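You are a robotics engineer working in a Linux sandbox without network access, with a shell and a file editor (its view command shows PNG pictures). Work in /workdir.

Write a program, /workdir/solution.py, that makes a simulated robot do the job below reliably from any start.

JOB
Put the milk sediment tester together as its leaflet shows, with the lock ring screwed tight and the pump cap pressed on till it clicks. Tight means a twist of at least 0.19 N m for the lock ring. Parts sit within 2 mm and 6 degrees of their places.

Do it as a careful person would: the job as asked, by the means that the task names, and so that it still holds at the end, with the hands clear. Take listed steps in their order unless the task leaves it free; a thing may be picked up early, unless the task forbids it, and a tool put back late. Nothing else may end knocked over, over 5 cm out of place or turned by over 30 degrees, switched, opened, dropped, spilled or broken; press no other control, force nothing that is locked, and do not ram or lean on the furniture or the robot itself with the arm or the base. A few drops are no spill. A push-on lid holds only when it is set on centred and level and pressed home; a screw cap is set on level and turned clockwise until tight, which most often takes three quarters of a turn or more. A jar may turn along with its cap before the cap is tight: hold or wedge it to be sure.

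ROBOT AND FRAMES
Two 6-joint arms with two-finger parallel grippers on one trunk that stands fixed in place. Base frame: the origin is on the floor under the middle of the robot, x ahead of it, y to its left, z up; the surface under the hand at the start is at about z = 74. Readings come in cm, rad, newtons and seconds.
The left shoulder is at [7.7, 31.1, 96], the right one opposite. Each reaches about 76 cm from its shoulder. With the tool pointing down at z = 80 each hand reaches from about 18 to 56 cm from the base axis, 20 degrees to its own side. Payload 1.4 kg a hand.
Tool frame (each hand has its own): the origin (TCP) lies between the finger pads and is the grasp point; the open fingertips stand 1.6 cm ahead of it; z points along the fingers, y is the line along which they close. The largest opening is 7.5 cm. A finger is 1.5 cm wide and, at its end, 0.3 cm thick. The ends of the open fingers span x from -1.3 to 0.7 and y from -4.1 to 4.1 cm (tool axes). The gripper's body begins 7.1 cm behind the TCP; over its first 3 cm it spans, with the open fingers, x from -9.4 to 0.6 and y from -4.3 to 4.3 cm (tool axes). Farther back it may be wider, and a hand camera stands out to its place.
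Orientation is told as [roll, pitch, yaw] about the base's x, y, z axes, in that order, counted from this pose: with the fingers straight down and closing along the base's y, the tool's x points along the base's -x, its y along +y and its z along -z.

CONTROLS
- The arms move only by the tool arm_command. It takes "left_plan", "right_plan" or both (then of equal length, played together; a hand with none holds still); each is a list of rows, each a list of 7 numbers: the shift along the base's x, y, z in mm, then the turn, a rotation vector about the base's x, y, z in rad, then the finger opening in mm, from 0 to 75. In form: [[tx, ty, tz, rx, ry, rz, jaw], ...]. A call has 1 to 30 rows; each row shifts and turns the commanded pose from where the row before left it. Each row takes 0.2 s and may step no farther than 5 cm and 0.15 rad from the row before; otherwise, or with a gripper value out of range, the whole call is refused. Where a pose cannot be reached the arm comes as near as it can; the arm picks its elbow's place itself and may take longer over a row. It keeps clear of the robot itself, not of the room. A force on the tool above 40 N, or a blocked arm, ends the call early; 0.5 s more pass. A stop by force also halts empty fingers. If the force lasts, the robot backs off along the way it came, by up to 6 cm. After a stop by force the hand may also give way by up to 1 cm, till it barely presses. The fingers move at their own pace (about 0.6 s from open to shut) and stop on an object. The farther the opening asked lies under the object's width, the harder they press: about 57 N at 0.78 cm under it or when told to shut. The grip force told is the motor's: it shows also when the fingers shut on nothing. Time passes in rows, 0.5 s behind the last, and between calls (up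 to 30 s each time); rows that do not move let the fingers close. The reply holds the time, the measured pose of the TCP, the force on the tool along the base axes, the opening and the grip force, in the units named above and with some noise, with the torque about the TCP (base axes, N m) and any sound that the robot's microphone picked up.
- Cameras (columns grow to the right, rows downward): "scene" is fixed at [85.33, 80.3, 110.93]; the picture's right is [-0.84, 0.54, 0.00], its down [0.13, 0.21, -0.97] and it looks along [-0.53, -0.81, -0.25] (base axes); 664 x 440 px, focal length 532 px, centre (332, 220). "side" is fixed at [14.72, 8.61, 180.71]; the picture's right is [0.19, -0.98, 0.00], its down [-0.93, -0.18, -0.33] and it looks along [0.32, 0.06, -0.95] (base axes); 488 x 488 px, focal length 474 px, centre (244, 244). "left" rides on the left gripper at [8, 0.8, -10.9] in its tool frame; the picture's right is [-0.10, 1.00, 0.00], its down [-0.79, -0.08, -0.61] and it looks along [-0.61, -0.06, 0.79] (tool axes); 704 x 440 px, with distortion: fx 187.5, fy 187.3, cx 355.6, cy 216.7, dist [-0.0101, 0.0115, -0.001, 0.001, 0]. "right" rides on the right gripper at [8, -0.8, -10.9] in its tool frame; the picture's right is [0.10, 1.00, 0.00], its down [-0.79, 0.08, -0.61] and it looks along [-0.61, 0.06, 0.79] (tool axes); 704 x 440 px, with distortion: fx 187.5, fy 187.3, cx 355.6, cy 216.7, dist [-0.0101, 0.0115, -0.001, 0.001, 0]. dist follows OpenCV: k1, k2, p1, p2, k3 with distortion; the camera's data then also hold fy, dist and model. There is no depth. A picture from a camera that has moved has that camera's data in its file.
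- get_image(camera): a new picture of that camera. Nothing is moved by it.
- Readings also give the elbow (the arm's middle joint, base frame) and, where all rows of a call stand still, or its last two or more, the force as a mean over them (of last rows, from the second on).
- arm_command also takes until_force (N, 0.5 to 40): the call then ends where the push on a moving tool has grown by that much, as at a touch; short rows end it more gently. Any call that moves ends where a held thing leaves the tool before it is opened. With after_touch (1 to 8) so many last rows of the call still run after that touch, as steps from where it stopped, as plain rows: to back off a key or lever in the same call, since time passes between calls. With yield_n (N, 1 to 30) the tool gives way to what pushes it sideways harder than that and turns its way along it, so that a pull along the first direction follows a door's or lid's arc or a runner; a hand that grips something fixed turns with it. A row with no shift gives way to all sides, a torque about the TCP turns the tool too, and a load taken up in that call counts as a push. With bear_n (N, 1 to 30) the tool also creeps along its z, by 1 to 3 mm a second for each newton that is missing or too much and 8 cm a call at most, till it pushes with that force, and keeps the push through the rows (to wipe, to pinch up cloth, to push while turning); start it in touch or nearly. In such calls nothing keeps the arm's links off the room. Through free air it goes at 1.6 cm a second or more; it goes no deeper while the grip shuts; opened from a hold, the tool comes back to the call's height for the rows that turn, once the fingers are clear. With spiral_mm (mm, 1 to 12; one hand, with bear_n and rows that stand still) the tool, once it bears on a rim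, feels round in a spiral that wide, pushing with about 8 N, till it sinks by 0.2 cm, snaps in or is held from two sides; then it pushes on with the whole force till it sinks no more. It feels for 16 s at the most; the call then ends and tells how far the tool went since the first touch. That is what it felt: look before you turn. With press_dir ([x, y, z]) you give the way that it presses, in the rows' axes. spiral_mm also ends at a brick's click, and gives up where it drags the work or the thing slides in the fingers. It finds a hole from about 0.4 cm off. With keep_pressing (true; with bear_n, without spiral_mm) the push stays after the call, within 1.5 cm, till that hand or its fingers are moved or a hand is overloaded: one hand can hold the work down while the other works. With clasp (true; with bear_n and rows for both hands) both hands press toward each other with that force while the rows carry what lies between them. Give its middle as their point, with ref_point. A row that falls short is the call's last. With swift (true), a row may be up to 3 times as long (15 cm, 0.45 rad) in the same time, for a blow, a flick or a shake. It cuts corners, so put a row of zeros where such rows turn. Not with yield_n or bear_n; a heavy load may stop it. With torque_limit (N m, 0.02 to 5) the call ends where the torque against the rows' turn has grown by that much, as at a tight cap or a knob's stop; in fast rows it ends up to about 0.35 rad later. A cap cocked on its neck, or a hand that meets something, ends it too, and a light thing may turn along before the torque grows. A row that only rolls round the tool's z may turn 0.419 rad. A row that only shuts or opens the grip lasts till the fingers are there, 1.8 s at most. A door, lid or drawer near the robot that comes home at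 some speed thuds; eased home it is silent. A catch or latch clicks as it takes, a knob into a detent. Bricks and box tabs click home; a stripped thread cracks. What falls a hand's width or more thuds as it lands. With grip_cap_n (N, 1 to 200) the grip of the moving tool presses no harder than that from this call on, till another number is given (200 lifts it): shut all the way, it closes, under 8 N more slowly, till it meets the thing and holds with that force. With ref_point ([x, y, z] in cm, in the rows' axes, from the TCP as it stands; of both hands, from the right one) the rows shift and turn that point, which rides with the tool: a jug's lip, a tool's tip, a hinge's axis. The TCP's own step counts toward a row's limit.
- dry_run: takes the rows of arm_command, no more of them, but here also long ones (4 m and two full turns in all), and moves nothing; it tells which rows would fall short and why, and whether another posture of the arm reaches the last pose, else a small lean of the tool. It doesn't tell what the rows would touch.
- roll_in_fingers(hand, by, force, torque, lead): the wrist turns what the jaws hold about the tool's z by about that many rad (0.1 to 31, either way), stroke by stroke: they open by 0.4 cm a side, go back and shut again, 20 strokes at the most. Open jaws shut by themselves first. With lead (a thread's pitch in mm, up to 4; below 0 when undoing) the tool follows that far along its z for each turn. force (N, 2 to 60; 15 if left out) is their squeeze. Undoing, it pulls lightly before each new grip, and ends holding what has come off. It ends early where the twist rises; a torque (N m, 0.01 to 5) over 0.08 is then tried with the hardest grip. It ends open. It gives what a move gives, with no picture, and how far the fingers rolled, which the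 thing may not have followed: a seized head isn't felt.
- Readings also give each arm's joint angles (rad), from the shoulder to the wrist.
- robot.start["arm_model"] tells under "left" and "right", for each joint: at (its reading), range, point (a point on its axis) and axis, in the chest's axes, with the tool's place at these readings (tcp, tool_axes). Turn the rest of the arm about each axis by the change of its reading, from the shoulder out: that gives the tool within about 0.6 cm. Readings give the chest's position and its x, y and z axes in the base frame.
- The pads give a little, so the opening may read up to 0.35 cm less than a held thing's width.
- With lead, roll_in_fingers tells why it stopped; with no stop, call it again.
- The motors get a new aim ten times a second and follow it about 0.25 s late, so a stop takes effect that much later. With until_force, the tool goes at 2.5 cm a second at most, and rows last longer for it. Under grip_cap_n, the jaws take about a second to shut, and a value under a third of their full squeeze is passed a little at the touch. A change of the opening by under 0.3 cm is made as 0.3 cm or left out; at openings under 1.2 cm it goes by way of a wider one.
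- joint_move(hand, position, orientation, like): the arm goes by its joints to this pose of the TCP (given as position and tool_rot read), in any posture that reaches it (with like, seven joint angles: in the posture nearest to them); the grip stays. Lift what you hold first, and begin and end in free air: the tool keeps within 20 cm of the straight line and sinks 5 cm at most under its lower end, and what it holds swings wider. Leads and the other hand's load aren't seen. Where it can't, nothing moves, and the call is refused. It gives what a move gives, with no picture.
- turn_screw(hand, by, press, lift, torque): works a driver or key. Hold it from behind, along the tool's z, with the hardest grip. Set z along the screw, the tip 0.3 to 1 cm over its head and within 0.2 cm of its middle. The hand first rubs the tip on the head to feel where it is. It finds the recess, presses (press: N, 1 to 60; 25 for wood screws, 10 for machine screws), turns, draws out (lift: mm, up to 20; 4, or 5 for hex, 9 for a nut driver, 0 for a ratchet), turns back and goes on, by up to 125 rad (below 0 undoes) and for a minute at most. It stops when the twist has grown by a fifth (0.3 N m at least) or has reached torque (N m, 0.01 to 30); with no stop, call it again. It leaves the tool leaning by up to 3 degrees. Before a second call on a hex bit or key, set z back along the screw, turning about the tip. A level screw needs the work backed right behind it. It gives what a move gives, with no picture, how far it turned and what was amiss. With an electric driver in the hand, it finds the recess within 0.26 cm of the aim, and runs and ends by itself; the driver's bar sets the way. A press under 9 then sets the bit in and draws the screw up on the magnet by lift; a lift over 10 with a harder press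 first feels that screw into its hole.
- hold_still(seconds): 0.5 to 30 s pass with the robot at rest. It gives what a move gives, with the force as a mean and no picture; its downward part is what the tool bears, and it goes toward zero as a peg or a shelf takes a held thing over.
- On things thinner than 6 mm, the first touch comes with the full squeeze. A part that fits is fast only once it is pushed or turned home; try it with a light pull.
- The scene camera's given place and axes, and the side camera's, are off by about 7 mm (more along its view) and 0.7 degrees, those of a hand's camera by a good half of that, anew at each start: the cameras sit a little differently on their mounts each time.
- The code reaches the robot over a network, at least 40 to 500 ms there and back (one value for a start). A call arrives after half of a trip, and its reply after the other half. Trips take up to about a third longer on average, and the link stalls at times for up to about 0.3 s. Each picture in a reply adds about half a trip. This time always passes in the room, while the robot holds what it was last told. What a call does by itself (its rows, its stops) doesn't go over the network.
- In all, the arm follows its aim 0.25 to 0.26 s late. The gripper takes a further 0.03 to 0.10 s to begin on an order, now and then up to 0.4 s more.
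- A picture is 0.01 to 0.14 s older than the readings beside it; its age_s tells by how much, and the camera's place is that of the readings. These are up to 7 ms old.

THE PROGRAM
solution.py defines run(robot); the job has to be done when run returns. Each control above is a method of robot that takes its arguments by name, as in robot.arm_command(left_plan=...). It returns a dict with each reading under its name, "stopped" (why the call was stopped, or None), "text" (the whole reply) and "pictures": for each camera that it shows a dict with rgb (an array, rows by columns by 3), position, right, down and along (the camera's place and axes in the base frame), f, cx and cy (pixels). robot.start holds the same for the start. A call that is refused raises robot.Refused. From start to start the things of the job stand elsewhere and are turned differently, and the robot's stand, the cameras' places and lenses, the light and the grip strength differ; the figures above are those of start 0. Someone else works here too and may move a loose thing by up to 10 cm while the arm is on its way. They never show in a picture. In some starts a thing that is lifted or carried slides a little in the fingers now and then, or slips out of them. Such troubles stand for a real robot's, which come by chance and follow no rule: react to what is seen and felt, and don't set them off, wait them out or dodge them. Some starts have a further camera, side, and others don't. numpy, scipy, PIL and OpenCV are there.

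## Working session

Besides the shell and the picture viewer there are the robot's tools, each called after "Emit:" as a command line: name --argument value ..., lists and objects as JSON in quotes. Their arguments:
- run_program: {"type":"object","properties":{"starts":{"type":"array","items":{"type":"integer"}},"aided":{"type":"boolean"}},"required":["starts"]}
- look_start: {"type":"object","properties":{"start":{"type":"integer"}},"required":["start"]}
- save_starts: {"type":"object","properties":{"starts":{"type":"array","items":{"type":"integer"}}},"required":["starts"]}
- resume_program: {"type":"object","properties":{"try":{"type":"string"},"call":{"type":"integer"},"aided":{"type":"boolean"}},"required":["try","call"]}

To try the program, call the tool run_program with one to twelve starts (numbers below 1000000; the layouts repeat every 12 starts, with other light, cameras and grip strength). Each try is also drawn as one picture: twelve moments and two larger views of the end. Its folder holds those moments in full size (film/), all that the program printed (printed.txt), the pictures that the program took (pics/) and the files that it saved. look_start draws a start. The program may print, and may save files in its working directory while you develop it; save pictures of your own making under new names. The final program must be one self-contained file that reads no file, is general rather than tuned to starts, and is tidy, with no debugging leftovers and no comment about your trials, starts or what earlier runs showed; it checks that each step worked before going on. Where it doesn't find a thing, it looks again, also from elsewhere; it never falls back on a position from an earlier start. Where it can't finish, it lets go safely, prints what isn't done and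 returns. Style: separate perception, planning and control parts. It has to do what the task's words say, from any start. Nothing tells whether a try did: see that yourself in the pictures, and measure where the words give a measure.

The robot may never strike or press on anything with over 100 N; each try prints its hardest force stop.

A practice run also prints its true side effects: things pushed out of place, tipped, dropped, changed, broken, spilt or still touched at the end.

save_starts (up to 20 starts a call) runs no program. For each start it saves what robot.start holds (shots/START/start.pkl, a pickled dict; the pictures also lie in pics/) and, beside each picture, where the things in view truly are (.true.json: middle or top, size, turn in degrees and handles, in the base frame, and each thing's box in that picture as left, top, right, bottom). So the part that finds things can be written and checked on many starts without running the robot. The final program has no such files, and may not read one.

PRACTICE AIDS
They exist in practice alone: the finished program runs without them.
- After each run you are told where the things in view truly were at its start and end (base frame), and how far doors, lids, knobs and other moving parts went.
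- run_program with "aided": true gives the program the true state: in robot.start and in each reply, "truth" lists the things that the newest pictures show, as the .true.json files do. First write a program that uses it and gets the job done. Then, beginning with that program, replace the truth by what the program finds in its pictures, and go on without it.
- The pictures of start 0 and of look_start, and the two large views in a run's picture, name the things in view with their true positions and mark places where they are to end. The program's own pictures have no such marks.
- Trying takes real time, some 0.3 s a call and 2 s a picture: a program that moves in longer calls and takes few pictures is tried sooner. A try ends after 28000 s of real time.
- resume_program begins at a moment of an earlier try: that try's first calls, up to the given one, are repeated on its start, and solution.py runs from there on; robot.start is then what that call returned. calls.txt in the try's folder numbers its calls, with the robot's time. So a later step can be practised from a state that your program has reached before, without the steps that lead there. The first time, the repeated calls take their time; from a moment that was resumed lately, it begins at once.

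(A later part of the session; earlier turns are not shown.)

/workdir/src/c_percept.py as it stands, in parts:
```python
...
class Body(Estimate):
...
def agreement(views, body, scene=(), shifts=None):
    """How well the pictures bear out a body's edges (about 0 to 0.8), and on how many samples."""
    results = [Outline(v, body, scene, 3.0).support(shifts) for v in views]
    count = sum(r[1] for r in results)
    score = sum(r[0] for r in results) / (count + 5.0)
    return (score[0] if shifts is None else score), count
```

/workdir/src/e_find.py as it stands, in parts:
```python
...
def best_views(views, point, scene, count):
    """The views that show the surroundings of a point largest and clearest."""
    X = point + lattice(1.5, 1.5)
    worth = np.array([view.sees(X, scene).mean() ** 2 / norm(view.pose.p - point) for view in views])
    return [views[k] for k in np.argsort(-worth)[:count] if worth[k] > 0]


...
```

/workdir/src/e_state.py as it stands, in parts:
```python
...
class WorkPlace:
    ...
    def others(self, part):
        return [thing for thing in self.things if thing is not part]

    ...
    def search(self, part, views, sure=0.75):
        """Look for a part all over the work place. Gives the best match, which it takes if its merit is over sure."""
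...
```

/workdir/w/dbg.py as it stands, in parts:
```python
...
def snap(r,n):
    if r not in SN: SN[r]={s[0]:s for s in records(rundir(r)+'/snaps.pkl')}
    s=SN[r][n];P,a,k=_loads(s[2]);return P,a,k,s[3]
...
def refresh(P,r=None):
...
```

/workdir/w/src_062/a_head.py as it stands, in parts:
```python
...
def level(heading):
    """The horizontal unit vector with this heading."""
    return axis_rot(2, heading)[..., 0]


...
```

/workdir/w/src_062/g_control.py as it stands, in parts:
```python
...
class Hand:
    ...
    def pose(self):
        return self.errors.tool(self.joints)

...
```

```bash
cd /workdir/src; cat h_job.py
```

```text
# ======================================================================================
# Control: the job
# ======================================================================================

class Assembler:
    # Poses from which the left hand takes in the bench: x, y, z, heading, tilt, lean. The right one mirrors them.
    SURVEY = [(31, 29, 96, 15, 10, 0), (37, 27, 92, -20, 28, -15), (36, 15, 92, 25, 15, 10),
              (33, 6, 94, -10, 16, 0), (37, 9, 93, -55, 30, 15), (30, 18, 99, -20, 35, -10)]
    PARKED = (29, 33, 99, 0, 12, 0)
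    # Points, in the foot's frame, round which to look for a part that is lost.
    REGIONS = [(-8, 0, 1), (-3, -20, 1), (-3, 20, 1), (8, -10, 1), (8, 10, 1), (-14, -14, 1), (-14, 14, 1),
               (4, -33, 1), (4, 31, 1), (-12, -40, 1), (-12, 34, 1)]
    PATIENCE = 20  # steps for one part
    TWIST = 0.45  # N m beyond the joints' friction: well over the 0.19 that is asked for

    def __init__(self, robot):
        self.link, self.place = Link(robot), WorkPlace()
        self.hands = left, right = [Hand(self.link, name) for name in HANDS]
        left.other, right.other = right, left
        self.views = []  # taken since anything was last moved
        self.futile_searches = 0
        self.random = np.random.default_rng(0)  # varies the viewpoints of repeated searches

    # ---- moving about

    def space(self, hand, other_joints=None):
        """The room for a hand; it stays over the height of any part whose place is unknown."""
        unknown = [max(part.shape.height, 2 * part.shape.radius) for part in self.place.parts if part.pose is None]
        other = ArmBulk(hand.other, hand.other.joints if other_joints is None else other_joints)
        return Space(hand, [*obstacles(self.place, hand.load), other], hand.opening, hand.load, BENCH + max([0, *unknown]))

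    def travel(self, hand, goal):
        if isinstance(goal, Pose):
            goal = hand.errors.readings_for(goal)
        if np.abs(goal - hand.joints).max() < 0.03:
            return
        for joints in plan_route(self.space(hand), hand.joints, goal):
            hand.move([joints])
            if norm(hand.pose.p - hand.errors.tool(joints).p) > 1.0:
                hand.move([joints])
            if norm(hand.pose.p - hand.errors.tool(joints).p) > 2.0:
                raise Failure(f"the {hand.name} arm did not get where it was sent")

    def take_station(self, hand, station):
        x, y, z, heading, tilt, lean = station
        self.travel(hand, Pose((x, hand.side * y, z), tool_axes(deg(hand.side * heading), deg(tilt), deg(hand.side * lean))))

    def park(self, hand):
        self.take_station(hand, self.PARKED)

    def look(self, hand):
        self.link.rest()
        return hand.view()

    # ---- finding things

    def survey(self):
        for hand in self.hands:
            hand.calibrate_camera()
            self.park(hand)
        for shift in ((0, 0, 0), (3, -4, 3)):
            for hand in self.hands:
                for station in self.SURVEY:
                    self.take_station(hand, np.add(station, (*shift, 0, 0, 0)))
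                    self.views.append(self.look(hand))
                self.park(hand)
            if self.place.calibrate(self.views):
                break
        else:
            raise Failure("the tester's foot was not found")
        for part in sorted(self.place.parts, key=lambda part: -part.clarity):
            if part.shape is SIEVE:  # it has no colour of its own, and needs a closer look
                part.last_seen = self.place.sieve_post
            else:
                self.place.search(part, self.views)

    def lose(self, *parts):
        for part in parts:
            self.place.lose(part)
        self.views = []

    def look_at(self, point, elevations):
        """Take in the surroundings of a point with each hand that can."""
        for hand in self.hands:
            self.park(hand.other)
            hand.set_jaw(hand.SLIM)
            try:
                probe = hand.view(hand.first_shot[0])
                joints = plan_viewpoint(self.space(hand), probe, point + lattice(2, 2), self.place.things, [18, 22, 26, 32, 40], elevations)
            except Failure:
                continue
            self.travel(hand, joints)
            self.views.append(self.look(hand))
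            self.place.locate(self.views[-1:], learn=True)
            for part in self.place.missing(self.views[-1]):
                self.place.lose(part)

    def seek(self, part):
        """Find a part: look where it is suspected, else all over the work place."""
        place, visited, suspect = self.place, [], part.last_seen
        if part is place.next_part and place.is_near_tester(suspect):
            self.views = []
            self.look_at(place.seat_of(part).p + UP, [40, 55, 30])
            if len(self.views) > 1 and self.take_stock(part, self.views) is None or part.pose is not None:
                return
        regions = list(place.foot.pose.apply(np.add(self.REGIONS, self.random.uniform(-2, 2, 3) * (1, 1, 0))))
        while part.pose is None:
            if suspect is None or any(norm(suspect - point) < 4 for point in visited):
                if not regions:
                    self.futile_searches += 1
                    raise (Failure if self.futile_searches < 2 else DeadEnd)(f"the {part.name} was not found")
                suspect = regions.pop(0)
            visited.append(suspect)
            self.look_at(suspect, [68, 55, 42, 30])
            merit, pose = place.search(part, self.views[-14:], max(0.73 - 0.03 * len(visited), 0.62))
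            suspect = pose.p + part.heart(pose.axis) if merit > 0.45 and len(visited) < 12 else None
            if merit < 0.9 and suspect is not None and all(norm(suspect - point) >= 4 for point in visited):
                part.pose = None  # a fair match that was seen only from afar needs a closer look

    # ---- picking and setting down

    def take_hold(self, part, transfer, force):
        hand, planned = transfer.hand, part.pose
        self.park(hand.other)
        grasp = planned @ transfer.hold
        hand.tried.append(grasp)
        hand.set_jaw(transfer.opening)
        self.travel(hand, grasp.shifted(6 * way_out(grasp)))
        for distance, reach in ((2.5, 1.5), (0.0, 0.6), (0.0, 0.3), (0.0, 0.3), (0.0, 0.3)):
            view = self.look(hand)
            gone = [] if self.place.track(part, [view], reach, learn=reach > 0.5) else [part]
            gone += [other for other in self.place.missing(view) if distance and other is not part]
            if gone:
                self.lose(*gone)
                self.back_off(hand, 6)
                raise Failure(f"the {gone[0].name} is no longer where it was seen")
            if norm(part.pose.p - planned.p) > 1.2 or angle_between(part.pose.axis, planned.axis) > deg(10):
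                self.back_off(hand, 6)
                raise Failure("it lies otherwise than it seemed")
            grasp = part.pose @ transfer.hold
            miss = grasp.shifted(distance * way_out(grasp)).minus(view.tool)
            tolerance = np.array([0.12, 0.12, np.clip(0.08 * part.shape.height, 0.05, 0.15)]) + 0.1 * distance
            if (np.abs(miss[:3]) < tolerance + 0.04).all():
                break
            hand.settle(hand.pose.stepped(miss), tolerance)
        self.views, hand.load = [], part
        part.in_hand, part.doubt = hand.pose.inverse @ part.pose, 0.6
        hand.shut(force)
        if not hand.holds(part) or hand.holds_by_tips(part):
            self.drop_hold(hand)
            part.grip.low = max(part.grip.low - 0.08, min(part.grip.low, 0.05))  # the next hold reaches farther down its side
            raise Failure("the fingers missed it")

    def pick(self, part, transfer):
        self.take_hold(part, transfer, part.grip.force)
        transfer.hand.glide(transfer.hand.pose.shifted(3 * UP))
        self.measure_held(transfer.hand, [transfer.hand])

    def measure_held(self, hand, lookers):
        views = [looker.view() for looker in lookers]
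        if not self.place.track_held(hand.load, views):
            raise Failure("it is not in the fingers as it should be")
        if hand.holds_by_tips(hand.load):
            raise Failure("it has slid out to the fingertips")
        return views[0].tool

    def back_off(self, hand, distance):
        hand.shift(UP)  # takes up the joints' friction, which would keep the hand down while it begins to move sideways
        hand.glide(hand.pose.shifted(distance * way_out(hand.pose)), 1.5)

    def let_go(self, hand, distance=4, opening=1.3):
        part, hand.load = hand.load, None
        part.pose = hand.pose @ part.in_hand
        hand.set_jaw(max(hand.opening, part.grip.width) + opening)
        self.back_off(hand, distance)

    def drop_hold(self, hand):
        """Open a hand that has lost or missed its part."""
        part = hand.load
        self.let_go(hand)
        self.lose(part)
        part.last_seen[2] = BENCH + 1.5

    def setting(self, hand, goals, rise):
        space = Space(hand, obstacles(self.place, hand.load), hand.load.grip.width + 1.3)
        hand.tried.append(plan_setting(space, hand, hand.load, goals, rise))
        return hand.tried[-1]

    def set_down(self, hand, goals):
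        """Lay the held part on the bench."""
        part = hand.load
        self.park(hand.other)
        end = self.setting(hand, goals, 3)
        self.travel(hand, end.shifted(3 * UP))
        for height in (0.6, -0.1):
            view = hand.view()
            self.place.track_held(part, [view])
            room = min(lowest(Body(part.shape, end @ part.in_hand)) - BENCH, Space(hand, [], hand.opening).over_floor(end) + 0.1)
            hand.glide(hand.pose.stepped(end.shifted(UP * (height - room)).minus(view.tool)))
        self.let_go(hand)

    # ---- fitting

    def bring_over(self, hand):
        """Carry the held part over its seat and have the other hand watch from the side. Gives the tool's axes."""
        part, watcher = hand.load, hand.other
        rise = entry_rise(self.place, part)
        end = self.setting(hand, [self.place.seat_of(part)], rise)
        self.travel(hand, end.shifted(rise * UP))
        part.pose = hand.pose @ part.in_hand
        watcher.set_jaw(watcher.SLIM)
        sweep = [hand.errors.readings_for(end.shifted(shift)) for shift in access(end, rise)]
        targets = self.place.foot.pose.apply([2.3 * level(k) + UP * z for k in range(6) for z in (part.seat, part.seat + rise - 2)])
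        loose = [thing for thing in self.place.parts if thing is not part and thing not in self.place.stack and thing.pose is not None]
        joints = plan_viewpoint(self.space(watcher, sweep), watcher.view(watcher.first_shot[0]), targets, loose,
                                [18, 21, 24, 28], [24, 14, 35], heading_of(end.R[:, 1]) - np.pi / 2)
        self.travel(watcher, joints)
        views = [self.look(watcher), hand.view()]
        self.place.locate(views, learn=True)
        self.place.check_stack(views)
        return end.R

    def offset_from(self, hand, gate):
        """Measure, with both cameras, how the held part stands to a gate. Gives the tool's pose and the offset."""
        tool = self.measure_held(hand, [hand, hand.other])
        return tool, hand.load.pose.apply(UP * gate.own) - self.place.middle_of(gate)

    def line_up(self, hand, gate, axes):
        """Bring the held part upright and nearly in line over a gate. Gives the tool's axes for that, and the offset."""
        part = hand.load
        tilt = deg(1.8 if part.shape.height > 3 else 3)
        for _ in range(6):
            tool, offset = self.offset_from(hand, gate)
            if angle_between(axes @ part.in_hand.axis, UP) > tilt / 2:
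                axes = rot_between(axes @ part.in_hand.axis, UP) @ axes
            if norm(offset[:2]) < 0.3 and offset[2] > 0.3 and angle_between(part.pose.axis, UP) < tilt:
                return axes, offset
            over = self.place.middle_of(gate) + UP * max(offset[2], 1.0)
            goal = Pose(over - axes @ part.in_hand.apply(UP * gate.own), axes)
            hand.settle(hand.pose.stepped(goal.minus(tool)), (0.15, 0.15, 0.3))
        raise Failure("it can't be lined up")

    def pass_gate(self, hand, gate, axes):
        """Lower the held part through a gate, and try again until it is through."""
        part = hand.load
        for attempt in range(8):
            axes, offset = self.line_up(hand, gate, axes)
            # Fingertips that open inside the seal would throw it off; on the insert's rim they do no harm.
            full = min(gate.depth, part.room_under_fingers - {PAD: 0.13, SIEVE: 0}.get(part.shape, -np.inf))
            for depth in (min(-0.45, full - 0.25), full):
                if offset[2] > 0.15 - depth:
                    point = part.in_hand.apply(UP * gate.own)
                    hand.sink(point, hand.pose.apply(point) - offset, depth, gate.play)
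                    offset = self.offset_from(hand, gate)[1]
            centred = norm(offset[:2]) < 0.08 + 0.01 * attempt
            if offset[2] < -max(0.5 * full, 0.12) or centred and offset[2] < 0.15 - full:
                return axes, offset
            hand.lift(max(0.35 - offset[2] + part.shape.radius * norm(part.pose.axis[:2]), 0.2))
        raise Failure("it does not go in")

    def centre(self, hand, gate, axes, offset):
        """Use the play of a part that is through its gate to bring it to the middle."""
        home = UP * min(offset[2], -gate.depth)
        for _ in range(3):
            if norm(offset[:2]) > 0.08 and offset[2] < -0.1:
                hand.settle(hand.pose.shifted(home - offset), (0.04, 0.04, 0.15))
                offset = self.offset_from(hand, gate)[1]
        if offset[2] > -0.1:  # it has ridden up on the rim
            self.pass_gate(hand, gate, axes)

    def take_stock(self, part, views):
        """See how a part has come to sit on the stack, and count it in if all is well. Else gives the fault."""
        merit = self.place.inspect(part, views)
        if merit < 0.55:
            self.place.lose(part)
        if part.shape in (SIEVE, SEAL, PAD):  # the light part under it may have been knocked away
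            self.place.check_stack(views)
        fault = "it is not on the tester" if part.pose is None else self.place.fault_of(part)
        if fault is None:
            self.place.add_to_stack(part)
        return fault

    def fit_in(self, hand):
        part, axes = hand.load, self.bring_over(hand)
        for gate in part.gates:
            axes, offset = self.pass_gate(hand, gate, axes)
        if part.shape in (SEAL, BARREL):  # the lock ring has to pass over them
            self.centre(hand, gate, axes, offset)
        self.let_go(hand, opening=0.35 if part.shape is PAD else 1.3)  # opened wider, the fingertips would drag the seal
        view = self.look(hand)
        fault = self.take_stock(part, [view, hand.other.view()])
        self.lose(*(other for other in self.place.missing(view) if other is not part))
        if fault:
            raise Failure(fault)

    def tamp(self, pad):
        """With the shut fingertips, press a lodged pad down lightly on its high side and draw it to the middle."""
        offset, slope = (pad.pose.p - self.place.foot.pose.p) * (1, 1, 0), pad.pose.axis * (1, 1, 0)
        spot = self.place.seat_of(pad).p + offset + UP * pad.shape.height - slope * min(8, 0.7 / (norm(slope) + 1e-6))
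        hand, tool = plan_touch(self.place, pad, spot, self.hands)
        self.park(hand.other)
        hand.shut(5)
        self.travel(hand, tool.shifted(2.5 * UP))
        self.place.locate([self.look(hand)])
        hand.sink(Gripper.TIP, spot, 0.3, 0.1)
        easy, goal = hand.strain, hand.pose.shifted(-offset)
        hand.shift(-0.3 * UP)
        hand.settle(goal, (0.06, 0.06, 0.5))
        hand.shift(easy - hand.strain + 0.3 * UP)
        hand.shift(0.6 * UP)
        hand.glide(hand.pose.shifted(4 * UP))
        if norm(slope) > 0.05:  # in coming down flat it tends to slide against the seal
            pad.tolerance = 0.1
        self.lose(pad)

    # ---- fastening

    def wind_up(self, hand, arc, axis_point, twist):
        """Follow an arc in small steps until the twist, measured at rest, is reached; tells whether it was."""
        for leg in zip(arc, arc[1:]):
            if hand.command(hand.steps(np.array(leg), 1.5) + [STILL] * 3):
                break
            if hand.twist(axis_point) > twist:
                return True
        return False

    def screw(self, ring):
        """Turn the ring clockwise, stroke by stroke, until it is down and tight."""
        hand, stroke = plan_strokes(self.place, ring, self.hands)
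        self.park(hand.other)
        hand.set_jaw(7.5)
        start = stroke[0].shifted(UP * (ring.pose.p[2] - BENCH))
        self.travel(hand, start.shifted(6 * way_out(start)))
        snug = False
        for count in range(round(500 / len(stroke.p))):
            view, friction = self.look(hand), min(abs(hand.twist(ring.pose.p)), 0.25)
            self.place.locate([view])
            self.place.register([view], [ring.believe((0.03, 0.03, 0.2), 0.01)], learn=count == 0)
            height = ring.pose.p[2] - self.place.foot.pose.p[2]
            hand.settle(hand.pose.stepped(stroke[0].shifted(UP * height).minus(view.tool)), (0.12, 0.12, 0.2))
            arc = hand.errors.readings_for(stroke.shifted(UP * (height - 0.1)))
            hand.shut(30)
            if not hand.holds(ring):
                break
            if not snug and height > ring.seat + 0.04:
                snug = bool(hand.command(hand.steps(arc, 1.5), torque_limit=self.TWIST))
            else:
                snug, ring.to_fasten = False, not self.wind_up(hand, arc, ring.pose.p, self.TWIST + friction)
            hand.set_jaw(7.5)
            if not ring.to_fasten:
                break
            hand.move(arc[norm(arc - hand.joints, axis=1).argmin()::-1], 2.0)
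        hand.set_jaw(7.5)
        self.back_off(hand, 6)
        if ring.to_fasten or height > ring.seat + 0.3:
            ring.to_fasten = True
            self.lose(ring)
            raise Failure("it is not down and tight")

    def press(self, cap):
        """Take the cap by its collar and push it straight down until it clicks, by setting the command beyond it."""
        transfer = plan_press(self.place, cap, self.hands)
        self.take_hold(cap, transfer, 40)
        hand, heard, force = transfer.hand, len(self.link.sounds), 0
        joints = hand.joints
        give = -0.01 * hand.arm.jacobian(joints + hand.errors.values[:6], cap.pose.p)[2] / hand.arm.STIFFNESS
        for push in range(7, 29, 3):
            stopped = hand.command(hand.steps(joints + np.outer([force, push], give), 0.8) + [STILL] * 3)
            force = 0 if stopped else push
            if stopped or len(self.link.sounds) > heard:
                break
        if force:
            hand.command(hand.steps(joints + np.outer([force, 0], give), 1.5) + [STILL] * 2)
        self.let_go(hand, 7)
        cap.to_fasten = not any("snap" in sound or "click" in sound for sound in self.link.sounds[heard:])
        if cap.to_fasten:
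            self.lose(cap)
            raise Failure("it did not click")

    # ---- the sequence

    def put_away(self, hand):
        """Lift the held part clear and lay it on the bench: squarely if that can be done, else as it is held."""
        part, place = hand.load, self.place
        part.pose = hand.pose @ part.in_hand
        offset = part.pose.p - place.seat_of(part).p
        at_tester = norm(offset[:2]) < 3
        hand.glide(hand.pose.shifted(UP * max(3, at_tester * (entry_rise(place, part) - offset[2]))))
        goals = list(stages(place, part, [hand]))
        try:
            self.set_down(hand, goals)
        except Failure:
            if hand.load is None or not hand.holds(part):
                raise
            self.set_down(hand, [on_bench(part.shape, goal.p, part.pose.axis) for goal in goals])
        if at_tester and place.stack:
            self.lose(place.stack[-1])

    def free_hands(self):
        """Lay down what a hand still holds, and note what one has lost."""
        for hand in self.hands:
            part = hand.load
            if part is not None and hand.holds(part):
                self.put_away(hand)
            elif part is not None:
                self.drop_hold(hand)

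    def advance(self):
        """Take the next step, from whatever state the work is in."""
        self.free_hands()
        lost, part = [part for part in self.place.parts if part.pose is None], self.place.next_part
        if lost:
            self.seek(lost[0])
        elif part in self.place.stack:
            (self.screw if part.shape is LOCK else self.press)(part)
        elif self.place.is_lodged(part):
            self.tamp(part)
        elif self.place.is_caught(part):
            raise DeadEnd(f"the {part.name} lies threaded on the drain tube, and can't be taken off it without force")
        else:
            part, transfer = plan_transfer(self.place, self.hands)
            if not np.isfinite(transfer.cost):
                self.place.widen_for(part)
                self.lose(part)
                raise Failure("there is no way to take hold of it")
            self.pick(part, transfer)
            if transfer.stage is None:
                self.fit_in(transfer.hand)
            else:
                self.set_down(transfer.hand, [transfer.stage])

    def assemble(self):
        attempts = collections.Counter()
        while (part := self.place.next_part) is not None and attempts[part] < self.PATIENCE:
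            attempts[part] += 1
            try:
                self.advance()
            except DeadEnd:
                raise
            except Exception as failure:  # whatever went wrong, the next step goes by what is seen and felt then
                print(f"{part.name}: {failure}")
            if part is not self.place.next_part:
                for hand in self.hands:
                    hand.tried.clear()

    def withdraw(self):
        for action in (self.free_hands, *(functools.partial(self.park, hand) for hand in self.hands * 2)):
            try:
                action()
            except Exception as failure:
                print(f"while withdrawing: {failure}")

    def run(self):
        try:
            self.survey()
            self.assemble()
        except Exception as failure:
            print(failure)
        self.withdraw()
        undone = [part.name for part in self.place.parts if part not in self.place.stack or part.to_fasten]
        print("Not done: " + ", ".join(undone) if undone else "The tester is assembled.")


def run(robot):
    Assembler(robot).run()
```

```bash
cd /workdir/w; cat dbg.py; cat ed.py; cat t25.py; cat hooks.py; cat build.sh; ls ../runs/063_start278; grep -n "" ../runs/063_start278/log.txt | sed -n 1,140p | cut -c1-200
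```

```text
from lib import *
import time
exec(compile(open('/workdir/w/hooks.py').read(),'hooks','exec'))
_CONST={id(v):k for k,v in list(globals().items()) if isinstance(v,(Turned,Group,Colour)) or k=='_new'}
def records(f):
    out=[]
    with open(f,'rb') as fh:
        while True:
            try: out.append(pickle.load(fh))
            except (EOFError,pickle.UnpicklingError): return out
def rundir(r): return glob.glob(f'/workdir/runs/{r}')[0]
SN={}
def snap(r,n):
    if r not in SN: SN[r]={s[0]:s for s in records(rundir(r)+'/snaps.pkl')}
    s=SN[r][n];P,a,k=_loads(s[2]);return P,a,k,s[3]
def rec(r): return records(rundir(r)+'/rec.pkl')
START=pickle.load(open('/workdir/shots/5/start.pkl','rb'))
ARMS={n:Arm(START['arm_model'][n],np.array(START['chest position'])) for n in HANDS}
def rpose(r,n):
    roll,pitch,yaw=r[n+'_tool_rot'];return Pose(r[n+'_position'],tool_axes(yaw,-pitch,roll))
S_=_S;loads=_loads
import os
def refresh(P,r=None):
    if r and P.__dict__.get('clutter') is None: P.clutter=find_clutter(snap(r,2)[1][1],P.foot)
    P.__dict__.setdefault('clutter',np.zeros((0,3)))
    P.__dict__.setdefault('borders',{1:39.,-1:39.})
    fresh={p.name:p for p in parts_in_order()}
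    for p in P.parts:
        for k in('grip','gates','clarity','core','probes','colour'): setattr(p,k,getattr(fresh[p.name],k))
        p.__dict__.setdefault('doubt',0.15)
def sub(f,old,new):
    p='/workdir/src/'+f+'.py' if '/' not in f else f;s=open(p).read();assert s.count(old)==1,(f,s.count(old),old[:60]);open(p,'w').write(s.replace(old,new))
def between(f,a,b,new):
    p='/workdir/src/'+f+'.py' if '/' not in f else f;s=open(p).read();assert s.count(a)==1,(a,s.count(a));i=s.index(a);j=s.index(b,i) if b else len(s);open(p,'w').write(s[:i]+new+s[j:])
from dbg import *
# show snapshots: run n1 n2 ...   (each view plain and with overlay)
ims=[];half=float(os.environ.get('H',0));size=int(os.environ.get('S',300))
for n in map(int,sys.argv[2:]):
    P,a,k,T=snap(sys.argv[1],n);name=SN[sys.argv[1]][n][1];part,views=a[:2];refresh(P)
    r=getattr(P,name)(*a,**k);sc=P.others(part)
    t=T.get(part.name)
    if part.pose is None: part.pose=r[1]
    print(n,name,r if name!='search' else r[0],'edges %.2f n=%.0f'%agreement(views,part,sc),'colour %.2f'%part.colour.votes(views,part.pose.apply(part.probes),sc,True).mean(),t and (part.middle-t['centre'])*10,t and t['tilt'])
    for v in views[:2]:
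        o=[Outline(v,b,P.things) for b in P.things]
        for oo in ((),o): ims.append(zoomv(v,part.middle,half or max(3.5,part.shape.height*.7),oo,size))
mont(ims,min(len(ims),4),'a.png')
# development hooks, executed in the namespace of the solution
import pickle as _pk, io as _io, time as _time, os as _os, traceback as _tb
np.set_printoptions(precision=2,suppress=True,linewidth=200)
_G=globals()
class _P(_pk.Pickler):
    def persistent_id(s,o):
        if isinstance(o,type) and _G.get(o.__name__) is o: return ('g',o.__name__)
        if id(o) in _CONST: return ('g',_CONST[id(o)])
        if isinstance(o,np.ndarray) and o.ndim==3 and o.shape[0]>300:
            return ('pic',_PICS.get(_sig(o))) if o.dtype==np.uint8 else ('drop',0)
        if o is _S.get('robot') and o is not None: return ('robot',0)
    def reducer_override(s,o):
        if isinstance(o,Gripper): return Gripper,(o.half*2,)
        if isinstance(o,View): return _new,(type(o),),{k:v for k,v in o.__dict__.items() if k not in('image','field','features')}
        if type(o).__name__ in _G and _G[type(o).__name__] is type(o): return _new,(type(o),),o.__dict__
        return NotImplemented
def _new(c): return object.__new__(c)
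class _U(_pk.Unpickler):
    def persistent_load(s,p):
        if p[0]=='g': return _G[p[1]]
        if p[0]=='pic': return cv2.imread(p[1])[:,:,::-1].copy() if p[1] else None
        if p[0]=='robot': return _S.get('robot')
_CONST={id(v):k for k,v in list(_G.items()) if isinstance(v,(Turned,Group,Colour)) or k=='_new'}
_PICS={};_S={'truth':{},'calls':0,'n':0}
def _sig(a): return hash(a[::16,::16].tobytes())
def _dumps(o): f=_io.BytesIO();_P(f).dump(o);return f.getvalue()
def _loads(b): return _U(_io.BytesIO(b)).load()
def _log(*a):
    _print('[%d %.0fs]'%(_S['calls'],_S['A'].link.readings['time']),*a,file=_S.setdefault('log',None) or _S.__setitem__('log',open('log.txt','w')) or _S['log'],flush=True)
import builtins as _bi
_print=_bi.print
def _both(*a):
    e=__import__('sys').exc_info()[1]
    if e is not None and not isinstance(e,(Failure,DeadEnd,_Done)): a=(*a,'BUG',_tb.format_exc())
    _log(*a);_print('[%d]'%_S['calls'],*a,flush=True)
def _err(part):
    t=_S['truth'].get(part.name)
    if t is None or part.pose is None: return ''
    P=_S['A'].place;s=' est-true %s tilt %.0f/%s'%(np.round((part.middle-t['centre']-_S.get('bias',0))*10,1),np.degrees(angle_between(part.pose.axis,UP)),t.get('tilt'))
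    return s
def _wrap(cls,name,after=None,snap=False,before=None):
    f=getattr(cls,name)
    def g(self,*a,**k):
        if before: before(self,*a,**k)
        if snap:
            _S['n']+=1;_pk.dump((_S['n'],name,_dumps((self,a,k)),dict(_S['truth'])),_S['snap']);_S['snap'].flush()
        r=f(self,*a,**k)
        if after: after(r,self,*a,**k)
        return r
    setattr(cls,name,g)
def _install_hooks():
    def call(r,link,name,**k):
        _S['calls']+=1
        if _time.process_time()>900: _both('CPU LIMIT');raise _Done()
        for t in r.get('truth') or []: _S['truth'][t['name']]=t
        if name=='get_image':
            c=k['camera'];_os.makedirs('im',exist_ok=True);fn=_os.path.abspath('im/%d_%s.png'%(_S['calls'],c));rgb=r['pictures'][c]['rgb'];cv2.imwrite(fn,rgb[:,:,::-1],[cv2.IMWRITE_PNG_COMPRESSION,1]);_PICS[_sig(rgb)]=fn
        if r.get('stopped'): _log('STOP',r['stopped'][:90])
        for l in r['text'].splitlines():
            if l.startswith('heard'): _log(l)
        _pk.dump((_S['calls'],name,k,{a:b for a,b in r.items() if a not in('pictures','truth','text')}),_S['rec'])
    _wrap(Link,'call',call)
    def off(P,part): return '%s'%np.round((part.pose.p-P.seat_of(part).p)*10,1)
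    _wrap(WorkPlace,'calibrate',lambda r,P,v:_log('#%d calibrate'%_S['n'],r and P.foot.pose.p,P.leaflet is not None),True)
    _wrap(WorkPlace,'search',lambda r,P,p,v,*a:_log('#%d search'%_S['n'],p.name,len(v),'%.2f'%r[0],r[1] and r[1].p,_err(p)),True)
    _wrap(WorkPlace,'track',lambda r,P,p,v,*a,**k:_log('#%d track'%_S['n'],p.name,r,'%.2f'%p.merit(v,P.others(p)),_err(p)),True)
    def held(r,P,p,v):
        t=_S['truth'].get(p.name);tr=''
        if t: tr='true off %s'%np.round((np.array(t['centre'])-UP*(p.shape.height/2+p.seat)-_S['foot'](P))*10,1)
        _log('#%d held'%_S['n'],p.name[:6],'%.2f'%(r and p.merit(v,P.others(p))),'off',off(P,p),'tilt %.1f/%s'%(np.degrees(angle_between(p.pose.axis,UP)),t and t.get('tilt')),tr if len(v)>1 else _err(p),'in hand',p.in_hand and p.in_hand.p)
    _wrap(WorkPlace,'track_held',held,True)
    _wrap(WorkPlace,'inspect',held if 0 else lambda r,P,p,v:held(r,P,p,v),True)
    def foot(P):
        c=P.foot.pose.p.copy();c[2]=74
        if abs(heading_of(P.foot.pose.R[:,0]))<0.1: c[:2]=np.round(c[:2])
        return c
    _S['foot']=foot
    def tr(part,r):
        if r.hand is None or not np.isfinite(r.cost): return
        g=part.pose@r.hold;_log('PLAN',part.name,'cost %.1f'%r.cost,r.hand.name,'hd %.0f tilt %.0f'%(np.degrees(heading_of(g.R[:,1]))-90,np.degrees(angle_between(g.axis,-UP))),'stage',r.stage and r.stage.p)
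    f=_G['plan_transfer']
    def pt(*a): r=f(*a);tr(*r);return r
    _G['plan_transfer']=pt
    _wrap(Hand,'shut',lambda r,h,f:_log('shut',h.name,h.opening,*(['ring %.2f'%(_S['A'].place.parts[5].pose.p[2]-BENCH)] if h.load is None else [])))
    _wrap(WorkPlace,'check_stack',before=lambda P,v:P.stack and _log('top merit %.2f'%P.stack[-1].merit(v,P.others(P.stack[-1]))))
    def ck(A):
        part=A.place.next_part;tag='%s%s'%(part.name.split()[0],'F' if part in A.place.stack else '');_log('==== checkpoint',tag)
        open('ck_%d.pkl'%_S['calls'],'wb').write(_pk.dumps((_dumps(A),_S['calls'],_S['truth'],_PICS)))
    _wrap(Assembler,'advance',before=ck)
    _wrap(Assembler,'wind_up',lambda r,A,h,arc,p,t:_log('wind_up',r,'need %.2f'%t,'got %.2f'%h.twist(p)))
    if '_extra_hooks' in _G: _extra_hooks()
def _run(robot,resume=None):
    _G['print']=_both;_install_hooks();_S.update(robot=robot,snap=open('snaps.pkl','wb'),rec=open('rec.pkl','wb'));t0=_time.time()
    for t in robot.start.get('truth') or []: _S['truth'][t['name']]=t
    if resume:
        b,_S['calls'],tr,pics=_pk.load(open(resume,'rb'));_PICS.update(pics);_S['truth']={**tr,**_S['truth']};A=_loads(b)
        for h in A.hands: _PICS[_sig(h.first_shot[0]['rgb'])]=[v for v in pics.values() if v.endswith('0_%s.png'%h.name)][0]
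        fresh={p.name:p for p in parts_in_order()}
        for p in A.place.parts:
            for k in('grip','gates','clarity','core','probes','colour'): setattr(p,k,getattr(fresh[p.name],k))
            p.__dict__.setdefault('to_fasten',p.shape in(LOCK,CAP))
        for p in A.place.parts: p.__dict__.setdefault('doubt',.6);p.__dict__.setdefault('tolerance',fresh[p.name].tolerance)
        for h in A.hands: h.__dict__.setdefault('tried',[]);h.__dict__.setdefault('asked',np.zeros(3))
        _c=_os.path.dirname(resume)+'/clutter.npy';A.place.__dict__.setdefault('clutter',np.load(_c) if _os.path.exists(_c) else np.zeros((0,3)))
        A.place.__dict__.setdefault('borders',{1:39.,-1:39.})
        A.__dict__.setdefault('futile_searches',0)
        A.__dict__.setdefault('random',np.random.default_rng(0))
        Assembler.survey=lambda s:None
    else:
        _os.makedirs('im',exist_ok=True)
        for c in HANDS:
            fn=_os.path.abspath('im/0_%s.png'%c);rgb=robot.start['pictures'][c]['rgb'];cv2.imwrite(fn,rgb[:,:,::-1]);_PICS[_sig(rgb)]=fn
        A=Assembler(robot)
    _S['A']=A
    try: A.run()
    except _Done: pass
    except Exception: _tb.print_exc(file=__import__('sys').stdout)
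    if _S['truth'] and A.place.foot is not None:
        _both('TRUE off',*['%s %s'%(p.name[:4],np.round((np.array(_S['truth'][p.name]['centre'])-UP*(p.shape.height/2+p.seat)-_S['foot'](A.place))*10).astype(int)) for p in A.place.parts if p.name in _S['truth']])
    _S['rec'].flush();_both('END real %.0fs cpu %.0fs stack %d'%(_time.time()-t0,_time.process_time(),len(A.place.stack)))
class _Done(BaseException): pass
#!/bin/bash
# build.sh final | dev [resume checkpoint] [extra file]
cd /workdir
cat src/*.py > solution.py
if [ "$1" = dev ]; then
  cat w/hooks.py >> solution.py
  [ -n "$3" ] && cat "$3" >> solution.py
  if [ -n "$2" ]; then echo "def run(robot): _run(robot,'$2')" >> solution.py; else echo "def run(robot): _run(robot)" >> solution.py; fi
fi
python3 -m py_compile solution.py
calls.txt
ck_123.pkl
ck_191.pkl
ck_217.pkl
ck_229.pkl
ck_335.pkl
ck_344.pkl
ck_363.pkl
ck_388.pkl
ck_404.pkl
ck_413.pkl
ck_425.pkl
ck_450.pkl
ck_458.pkl
ck_46.pkl
ck_466.pkl
ck_491.pkl
ck_499.pkl
ck_519.pkl
ck_528.pkl
ck_536.pkl
ck_541.pkl
ck_70.pkl
film
film.png
im
log.txt
pics
printed.txt
rec.pkl
snaps.pkl
solution.py
1:[46 68s] #1 calibrate [52.03 -4.94 73.95] True
2:[46 68s] #2 search filter pad 12 1.15 [43.06  9.04 76.21]  est-true [0.7 0.4 0.1] tilt 2/0
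3:[46 68s] #3 search seal ring 12 1.08 [ 58.57 -14.87  73.93]  est-true [ 0.7  1.3 -0.7] tilt 0/0
4:[46 68s] #4 search lock ring 12 1.17 [ 49.16 -28.43  73.95]  est-true [-0.1  0.8  0. ] tilt 1/0
5:[46 68s] #5 search pump cap 12 1.10 [ 39.58 -15.89  76.41]  est-true [0.1 0.6 0.8] tilt 89/89
6:[46 68s] #6 search drain insert 12 1.31 [39.54 20.26 74.04]  est-true [0.3 0.7 0.9] tilt 0/0
7:[46 68s] #7 search tester barrel 12 1.19 [ 40.03 -34.73  73.97]  est-true [ 0.4  1.6 -0.3] tilt 0/0
8:[46 68s] ==== checkpoint drain
9:[54 112s] #8 search sieve disc 14 0.69 [51.32  9.14 76.02] 
10:[62 165s] #9 search sieve disc 14 0.67 [51.28  9.15 76.02] 
11:[70 218s] #10 search sieve disc 14 0.75 [51.31  9.11 76.09]  est-true [-0.2 -0.3  0.1] tilt 50/49
12:[70 218s] ==== checkpoint drain
13:[70 218s] PLAN drain insert cost 0.0 left hd -17 tilt 35 stage None
14:[76 258s] #11 track drain insert True 1.22  est-true [0.5 1.1 0.4] tilt 0/0
15:[79 262s] #12 track drain insert True 1.13  est-true [1.  1.1 0.5] tilt 0/0
16:[83 266s] #13 track drain insert True 1.11  est-true [1.4 0.9 0.7] tilt 0/0
17:[85 271s] shut left 4.44
18:[87 273s] #14 held drain  0.91 off [-127.6  252.7  -31.2] tilt 0.5/0  est-true [1.8 1.2 0.8] tilt 0/0 in hand [ 1.36 -0.01  2.7 ]
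19:[95 284s] #15 held drain  0.83 off [-1.7  0.1 37.6] tilt 2.4/0 true off [-2.   0.  37.5] in hand [1.51 0.03 2.64]
20:[102 291s] #16 held drain  0.86 off [-0.3 -1.1 17.1] tilt 1.7/0 true off [ 0.  -1.  16.5] in hand [1.49 0.01 2.61]
21:[116 306s] #17 held drain  0.90 off [-0.4 -0.1  1.4] tilt 1.5/0 true off [0.  0.  0.5] in hand [ 1.46 -0.01  2.6 ]
22:[123 314s] #18 held drain  1.22 off [ 0.4 -0.   0.3] tilt 0.2/0 true off [ 0.   0.  -0.5] in hand [ 1.46 -0.01  2.6 ]
23:[123 314s] ==== checkpoint sieve
24:[123 314s] PLAN sieve disc cost 1.9 left hd -3 tilt 16 stage None
25:[129 326s] #19 track sieve disc True 0.59  est-true [ 0.6 -0.2 -0.8] tilt 49/49
26:[132 330s] #20 track sieve disc True 0.75  est-true [ 0.5 -0.3 -1.1] tilt 50/49
27:[145 345s] #21 track sieve disc True 0.86  est-true [ 0.3 -0.3 -1.1] tilt 52/49
28:[153 354s] #22 track sieve disc True 0.94  est-true [-0.4 -0.1 -0.6] tilt 53/49
29:[155 358s] shut left 3.43
30:[157 360s] #23 held sieve  0.49 off [ -6.  140.4 -41.1] tilt 53.6/36  est-true [-0.7 -1.2 -6.7] tilt 54/36 in hand [0.92 0.01 2.54]
31:[163 371s] top merit 1.09
32:[165 371s] #24 held sieve  0.47 off [-4.1  3.5 28.9] tilt 0.6/18 true off [-5.  4. 33.] in hand [1.23 0.04 2.18]
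33:[169 375s] #25 held sieve  0.46 off [-0.2 -1.  30.2] tilt 1.1/18 true off [-1.  0. 35.] in hand [1.23 0.04 2.19]
34:[176 382s] #26 held sieve  0.36 off [-0.4 -1.3  6.7] tilt 0.5/17 true off [-2.  0. 11.] in hand [1.21 0.04 2.26]
35:[184 390s] #27 held sieve  0.46 off [ 0.7 -1.1  0.9] tilt 1.4/17 true off [-1.  1.  6.] in hand [1.13 0.03 2.35]
36:[191 397s] #28 held sieve  0.29 off [-2.8 -2.2 -1.6] tilt 12.8/159 true off [ 67. -69. -71.] in hand [1.13 0.03 2.35]
37:[191 397s] top merit 1.24
38:[191 397s] sieve disc: it is not on the tester
39:[191 397s] ==== checkpoint sieve
40:[201 420s] #29 held sieve  0.31 off [-0.4 -0.4 -0.8] tilt 0.8/159 true off [ 67. -69. -71.] in hand [1.13 0.03 2.35]
41:[201 420s] top merit 1.26
42:[209 441s] #30 search sieve disc 4 0.54 [63.56  4.78 74.93] 
43:[217 483s] #31 search sieve disc 6 0.72 [63.4   4.26 74.97]  est-true [ 50.  162.    2.6] tilt 38/159
44:[217 483s] ==== checkpoint sieve
45:[217 483s] PLAN sieve disc cost 5.0 left hd -8 tilt 39 stage None
46:[223 525s] #32 track sieve disc True 0.67  est-true [ 45.4 167.9   3.4] tilt 35/159
47:[227 530s] #33 track sieve disc False 0.27  est-true [ 45.4 167.9   3.4] tilt 35/159
48:[229 534s] sieve disc: the sieve disc is no longer where it was seen
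49:[229 534s] ==== checkpoint sieve
50:[238 555s] #34 search sieve disc 2 0.68 [64.32  5.29 75.41] 
51:[246 591s] #35 search sieve disc 4 0.57 [51.02 -5.22 81.64] 
52:[254 642s] #36 search sieve disc 6 0.54 [63.45  3.29 74.57] 
53:[262 697s] #37 search sieve disc 8 0.54 [63.45  3.29 74.57] 
54:[270 747s] #38 search sieve disc 10 0.58 [63.4   2.62 74.65] 
55:[278 802s] #39 search sieve disc 12 0.48 [ 58.64 -12.1   74.5 ] 
56:[286 855s] #40 search sieve disc 14 0.57 [63.4   4.75 74.92] 
57:[294 907s] #41 search sieve disc 14 0.54 [38.93 34.67 82.38] 
58:[302 954s] #42 search sieve disc 14 0.38 [63.69  4.1  74.69] 
59:[310 1006s] #43 search sieve disc 14 0.55 [63.32  4.64 74.95] 
60:[318 1058s] #44 search sieve disc 14 0.55 [63.32  4.64 74.95] 
61:[326 1108s] #45 search sieve disc 14 0.45 [63.63  4.52 74.33] 
62:[335 1162s] #46 search sieve disc 14 0.68 [63.27  4.68 74.5 ]  est-true [ 48.  165.9  -1.5] tilt 27/159
63:[335 1162s] ==== checkpoint sieve
64:[335 1162s] PLAN sieve disc cost 4.6 left hd -17 tilt 38 stage None
65:[342 1205s] #47 track sieve disc True 0.56  est-true [ 45.  179.1   0.9] tilt 27/159
66:[344 1209s] sieve disc: it lies otherwise than it seemed
67:[344 1209s] ==== checkpoint sieve
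68:[344 1209s] PLAN sieve disc cost 4.7 left hd -27 tilt 41 stage None
69:[348 1214s] #48 track sieve disc True 0.48  est-true [ 44.9 174.9   1.3] tilt 26/159
70:[353 1220s] #49 track sieve disc True 0.97  est-true [ 42.7 169.8   0.9] tilt 27/159
71:[357 1224s] #50 track sieve disc True 0.58  est-true [ 42.2 170.2   1.4] tilt 27/159
72:[359 1230s] shut left 0.0
73:[363 1236s] sieve disc: the fingers missed it
74:[363 1236s] ==== checkpoint sieve
75:[372 1256s] #51 search sieve disc 2 0.67 [63.63  2.6  75.23] 
76:[380 1285s] #52 search sieve disc 4 0.66 [63.71  1.84 74.54] 
77:[388 1321s] #53 search sieve disc 6 0.67 [63.69  1.9  74.56]  est-true [ 52.5 138.1  -1.2] tilt 32/159
78:[388 1321s] ==== checkpoint sieve
79:[388 1321s] PLAN sieve disc cost 5.8 left hd -8 tilt 44 stage None
80:[394 1351s] #54 track sieve disc True 0.96  est-true [ 45.2 139.3   1.8] tilt 29/159
81:[398 1356s] #55 track sieve disc True 0.44  est-true [ 52.7 132.2   2.2] tilt 27/159
82:[402 1361s] #56 track sieve disc False 0.23  est-true [ 52.7 132.2   2.2] tilt 27/159
83:[404 1365s] sieve disc: the sieve disc is no longer where it was seen
84:[404 1365s] ==== checkpoint sieve
85:[413 1383s] #57 search sieve disc 2 0.72 [63.57  1.74 74.97]  est-true [ 51.9 136.5   2.6] tilt 40/159
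86:[413 1383s] ==== checkpoint sieve
87:[413 1383s] PLAN sieve disc cost 8.2 left hd -15 tilt 40 stage None
88:[419 1408s] #58 track sieve disc True 0.65  est-true [ 47.  132.5   3.9] tilt 37/159
89:[423 1413s] #59 track sieve disc False 0.29  est-true [ 47.  132.5   3.9] tilt 37/159
90:[425 1417s] sieve disc: the sieve disc is no longer where it was seen
91:[425 1417s] ==== checkpoint sieve
92:[434 1435s] #60 search sieve disc 2 0.71 [54.55 12.95 73.96]  est-true [-41.4 248.7  -6.4] tilt 2/159
93:[442 1467s] #61 search sieve disc 4 0.66 [63.46  2.32 74.95] 
94:[450 1507s] #62 search sieve disc 6 0.64 [63.49  2.33 74.93]  est-true [ 51.  142.4   2.2] tilt 39/159
95:[450 1507s] ==== checkpoint sieve
96:[450 1507s] PLAN sieve disc cost 9.7 left hd -15 tilt 40 stage None
97:[456 1545s] #63 track sieve disc True 0.67  est-true [ 45.6 156.5   3.4] tilt 36/159
98:[458 1549s] sieve disc: it lies otherwise than it seemed
99:[458 1549s] ==== checkpoint sieve
100:[458 1549s] PLAN sieve disc cost 8.7 left hd 1 tilt 39 stage None
101:[461 1553s] #64 track sieve disc True 0.96  est-true [ 45.7 156.8   3.2] tilt 34/159
102:[464 1557s] #65 track sieve disc False 0.32  est-true [ 45.7 156.8   3.2] tilt 34/159
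103:[466 1561s] sieve disc: the sieve disc is no longer where it was seen
104:[466 1561s] ==== checkpoint sieve
105:[475 1580s] #66 search sieve disc 2 0.62 [63.63  3.26 75.1 ] 
106:[483 1612s] #67 search sieve disc 4 0.65 [63.64  0.75 74.54] 
107:[491 1647s] #68 search sieve disc 6 0.66 [63.64  0.77 74.54]  est-true [ 51.9 126.9  -1.2] tilt 30/159
108:[491 1647s] ==== checkpoint sieve
109:[491 1647s] PLAN sieve disc cost 8.3 left hd -8 tilt 46 stage None
110:[497 1676s] #69 track sieve disc True 0.81  est-true [ 44.5 138.    1.1] tilt 28/159
111:[499 1680s] sieve disc: it lies otherwise than it seemed
112:[499 1680s] ==== checkpoint sieve
113:[499 1680s] PLAN sieve disc cost 6.3 left hd -36 tilt 48 stage None
114:[502 1684s] #70 track sieve disc True 0.92  est-true [ 50.8 134.7   0.8] tilt 34/159
115:[506 1689s] #71 track sieve disc True 0.94  est-true [ 45.7 136.3   2.5] tilt 31/159
116:[517 1702s] #72 track sieve disc False 0.35  est-true [ 45.7 136.3   2.5] tilt 31/159
117:[519 1706s] sieve disc: the sieve disc is no longer where it was seen
118:[519 1706s] ==== checkpoint sieve
119:[528 1724s] #73 search sieve disc 2 0.84 [63.56  2.3  75.08]  est-true [ 51.6 142.1   3.8] tilt 37/159
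120:[528 1724s] ==== checkpoint sieve
121:[528 1724s] PLAN sieve disc cost 12.5 left hd -24 tilt 45 stage None
122:[534 1746s] #74 track sieve disc True 0.64  est-true [ 66.9 148.1   3.8] tilt 34/159
123:[536 1750s] sieve disc: it lies otherwise than it seemed
124:[536 1750s] ==== checkpoint sieve
125:[536 1750s] PLAN sieve disc cost 14.1 left hd 0 tilt 46 stage None
126:[539 1754s] #75 track sieve disc True 0.67  est-true [ 66.1 164.    3.4] tilt 31/159
127:[541 1758s] sieve disc: it lies otherwise than it seemed
128:[541 1758s] ==== checkpoint sieve
129:[541 1758s] PLAN sieve disc cost 11.1 left hd 1 tilt 44 stage None
130:[544 1761s] #76 track sieve disc True 0.97  est-true [ 48.4 172.2   2. ] tilt 31/159
131:[546 1765s] sieve disc: it lies otherwise than it seemed
132:[547 1770s] Not done: sieve disc, seal ring, filter pad, tester barrel, lock ring, pump cap
133:[547 1770s] TRUE off drai [0 1 0] siev [ 67 -69 -71] seal [  82 -160  -81] filt [-90 140 -65] test [-120 -299  -91] lock [ -28 -235  -61] pump [-100  -77 -197]
134:[547 1770s] END real 1712s cpu 789s stack 1
```

```bash
cd /workdir/w; export OMP_NUM_THREADS=1 OPENBLAS_NUM_THREADS=1; cat > t101.py <<'EOF'
from dbg import *
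# ratio of shifted to own agreement for search matches
r=sys.argv[1]
for n in map(int,sys.argv[2:]):
    P,a,k,T=snap(r,n);refresh(P);part,views=a[:2]
    t0=time.process_time();m,pose=P.search(*a,**k);t=T.get(part.name)
    if pose is None: print(n,'none');continue
    scene=[t_ for t_ in (*P.others(part),P.leaflet) if t_ is not None];b=Body(part.shape,pose)
    near=best_views(views,pose.p,scene,6);size=max(part.shape.height,2*part.shape.radius)
    out=[]
    for f in (0.5,1):
        s=agreement(near,b,scene,np.vstack([np.zeros(3),f*size*level(np.arange(120)*np.pi/60)]))[0];out.append(s[1:].max()/s[0])
    part.pose=pose
    print(n,part.name,len(views),'merit %.2f'%m,pose.p,'err',t and np.round(part.middle-t['centre'],1),'ratio',np.round(out,2),'t %.0f'%(time.process_time()-t0),flush=True)
EOF
python3 t101.py 063_start278 2 3 4 5 6 7 8 9 10 30 31 34 35 36 39 60
```

```text
2 filter pad 12 merit 1.15 [43.04  9.04 76.21] err [0. 0. 0.] ratio [0.13 0.27] t 2
3 seal ring 12 merit 1.14 [ 58.57 -14.87  73.93] err [ 0.1  0.1 -0.1] ratio [0.47 0.22] t 1
4 lock ring 12 merit 1.20 [ 49.16 -28.43  73.95] err [-0.   0.1  0. ] ratio [0.1  0.12] t 1
5 pump cap 12 merit 1.15 [ 39.55 -15.87  76.41] err [0.  0.1 0.1] ratio [0.14 0.1 ] t 3
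6 drain insert 12 merit 1.30 [39.54 20.26 74.04] err [0.  0.1 0.1] ratio [0.23 0.13] t 1
7 tester barrel 12 merit 1.29 [ 40.03 -34.73  73.97] err [ 0.   0.2 -0. ] ratio [0.15 0.28] t 2
8 sieve disc 14 merit 0.80 [51.32  9.14 76.02] err [ 0.   0.  -0.1] ratio [0.4 0.3] t 26
9 sieve disc 14 merit 0.79 [51.31  9.14 76.04] err [-0.  -0.  -0.1] ratio [0.36 0.28] t 25
10 sieve disc 14 merit 0.84 [51.31  9.11 76.07] err [-0. -0. -0.] ratio [0.44 0.21] t 25
30 sieve disc 4 merit 0.68 [63.5   4.92 74.77] err [ 5.1 16.8  0.1] ratio [1. 1.] t 20
31 sieve disc 6 merit 0.78 [63.4   4.26 74.97] err [ 5.  16.2  0.3] ratio [0.97 0.97] t 28
34 sieve disc 2 merit 0.67 [64.32  5.29 75.41] err [ 6.  17.2  0.6] ratio [0.89 0.72] t 13
35 sieve disc 4 merit 0.64 [51.02 -5.22 81.64] err [-7.7  6.7  7. ] ratio [0.28 0.39] t 22
36 sieve disc 6 merit 0.54 [63.59  3.95 75.11] err [ 5.2 15.9  0.4] ratio [1.02 0.96] t 27
39 sieve disc 12 merit 0.47 [63.57  2.14 74.98] err [ 5.2 14.1  0.3] ratio [1.02 1.  ] t 36
60 sieve disc 2 merit 0.69 [54.78 12.37 74.1 ] err [-3.9 24.3 -0.5] ratio [0.95 1.07] t 10
```

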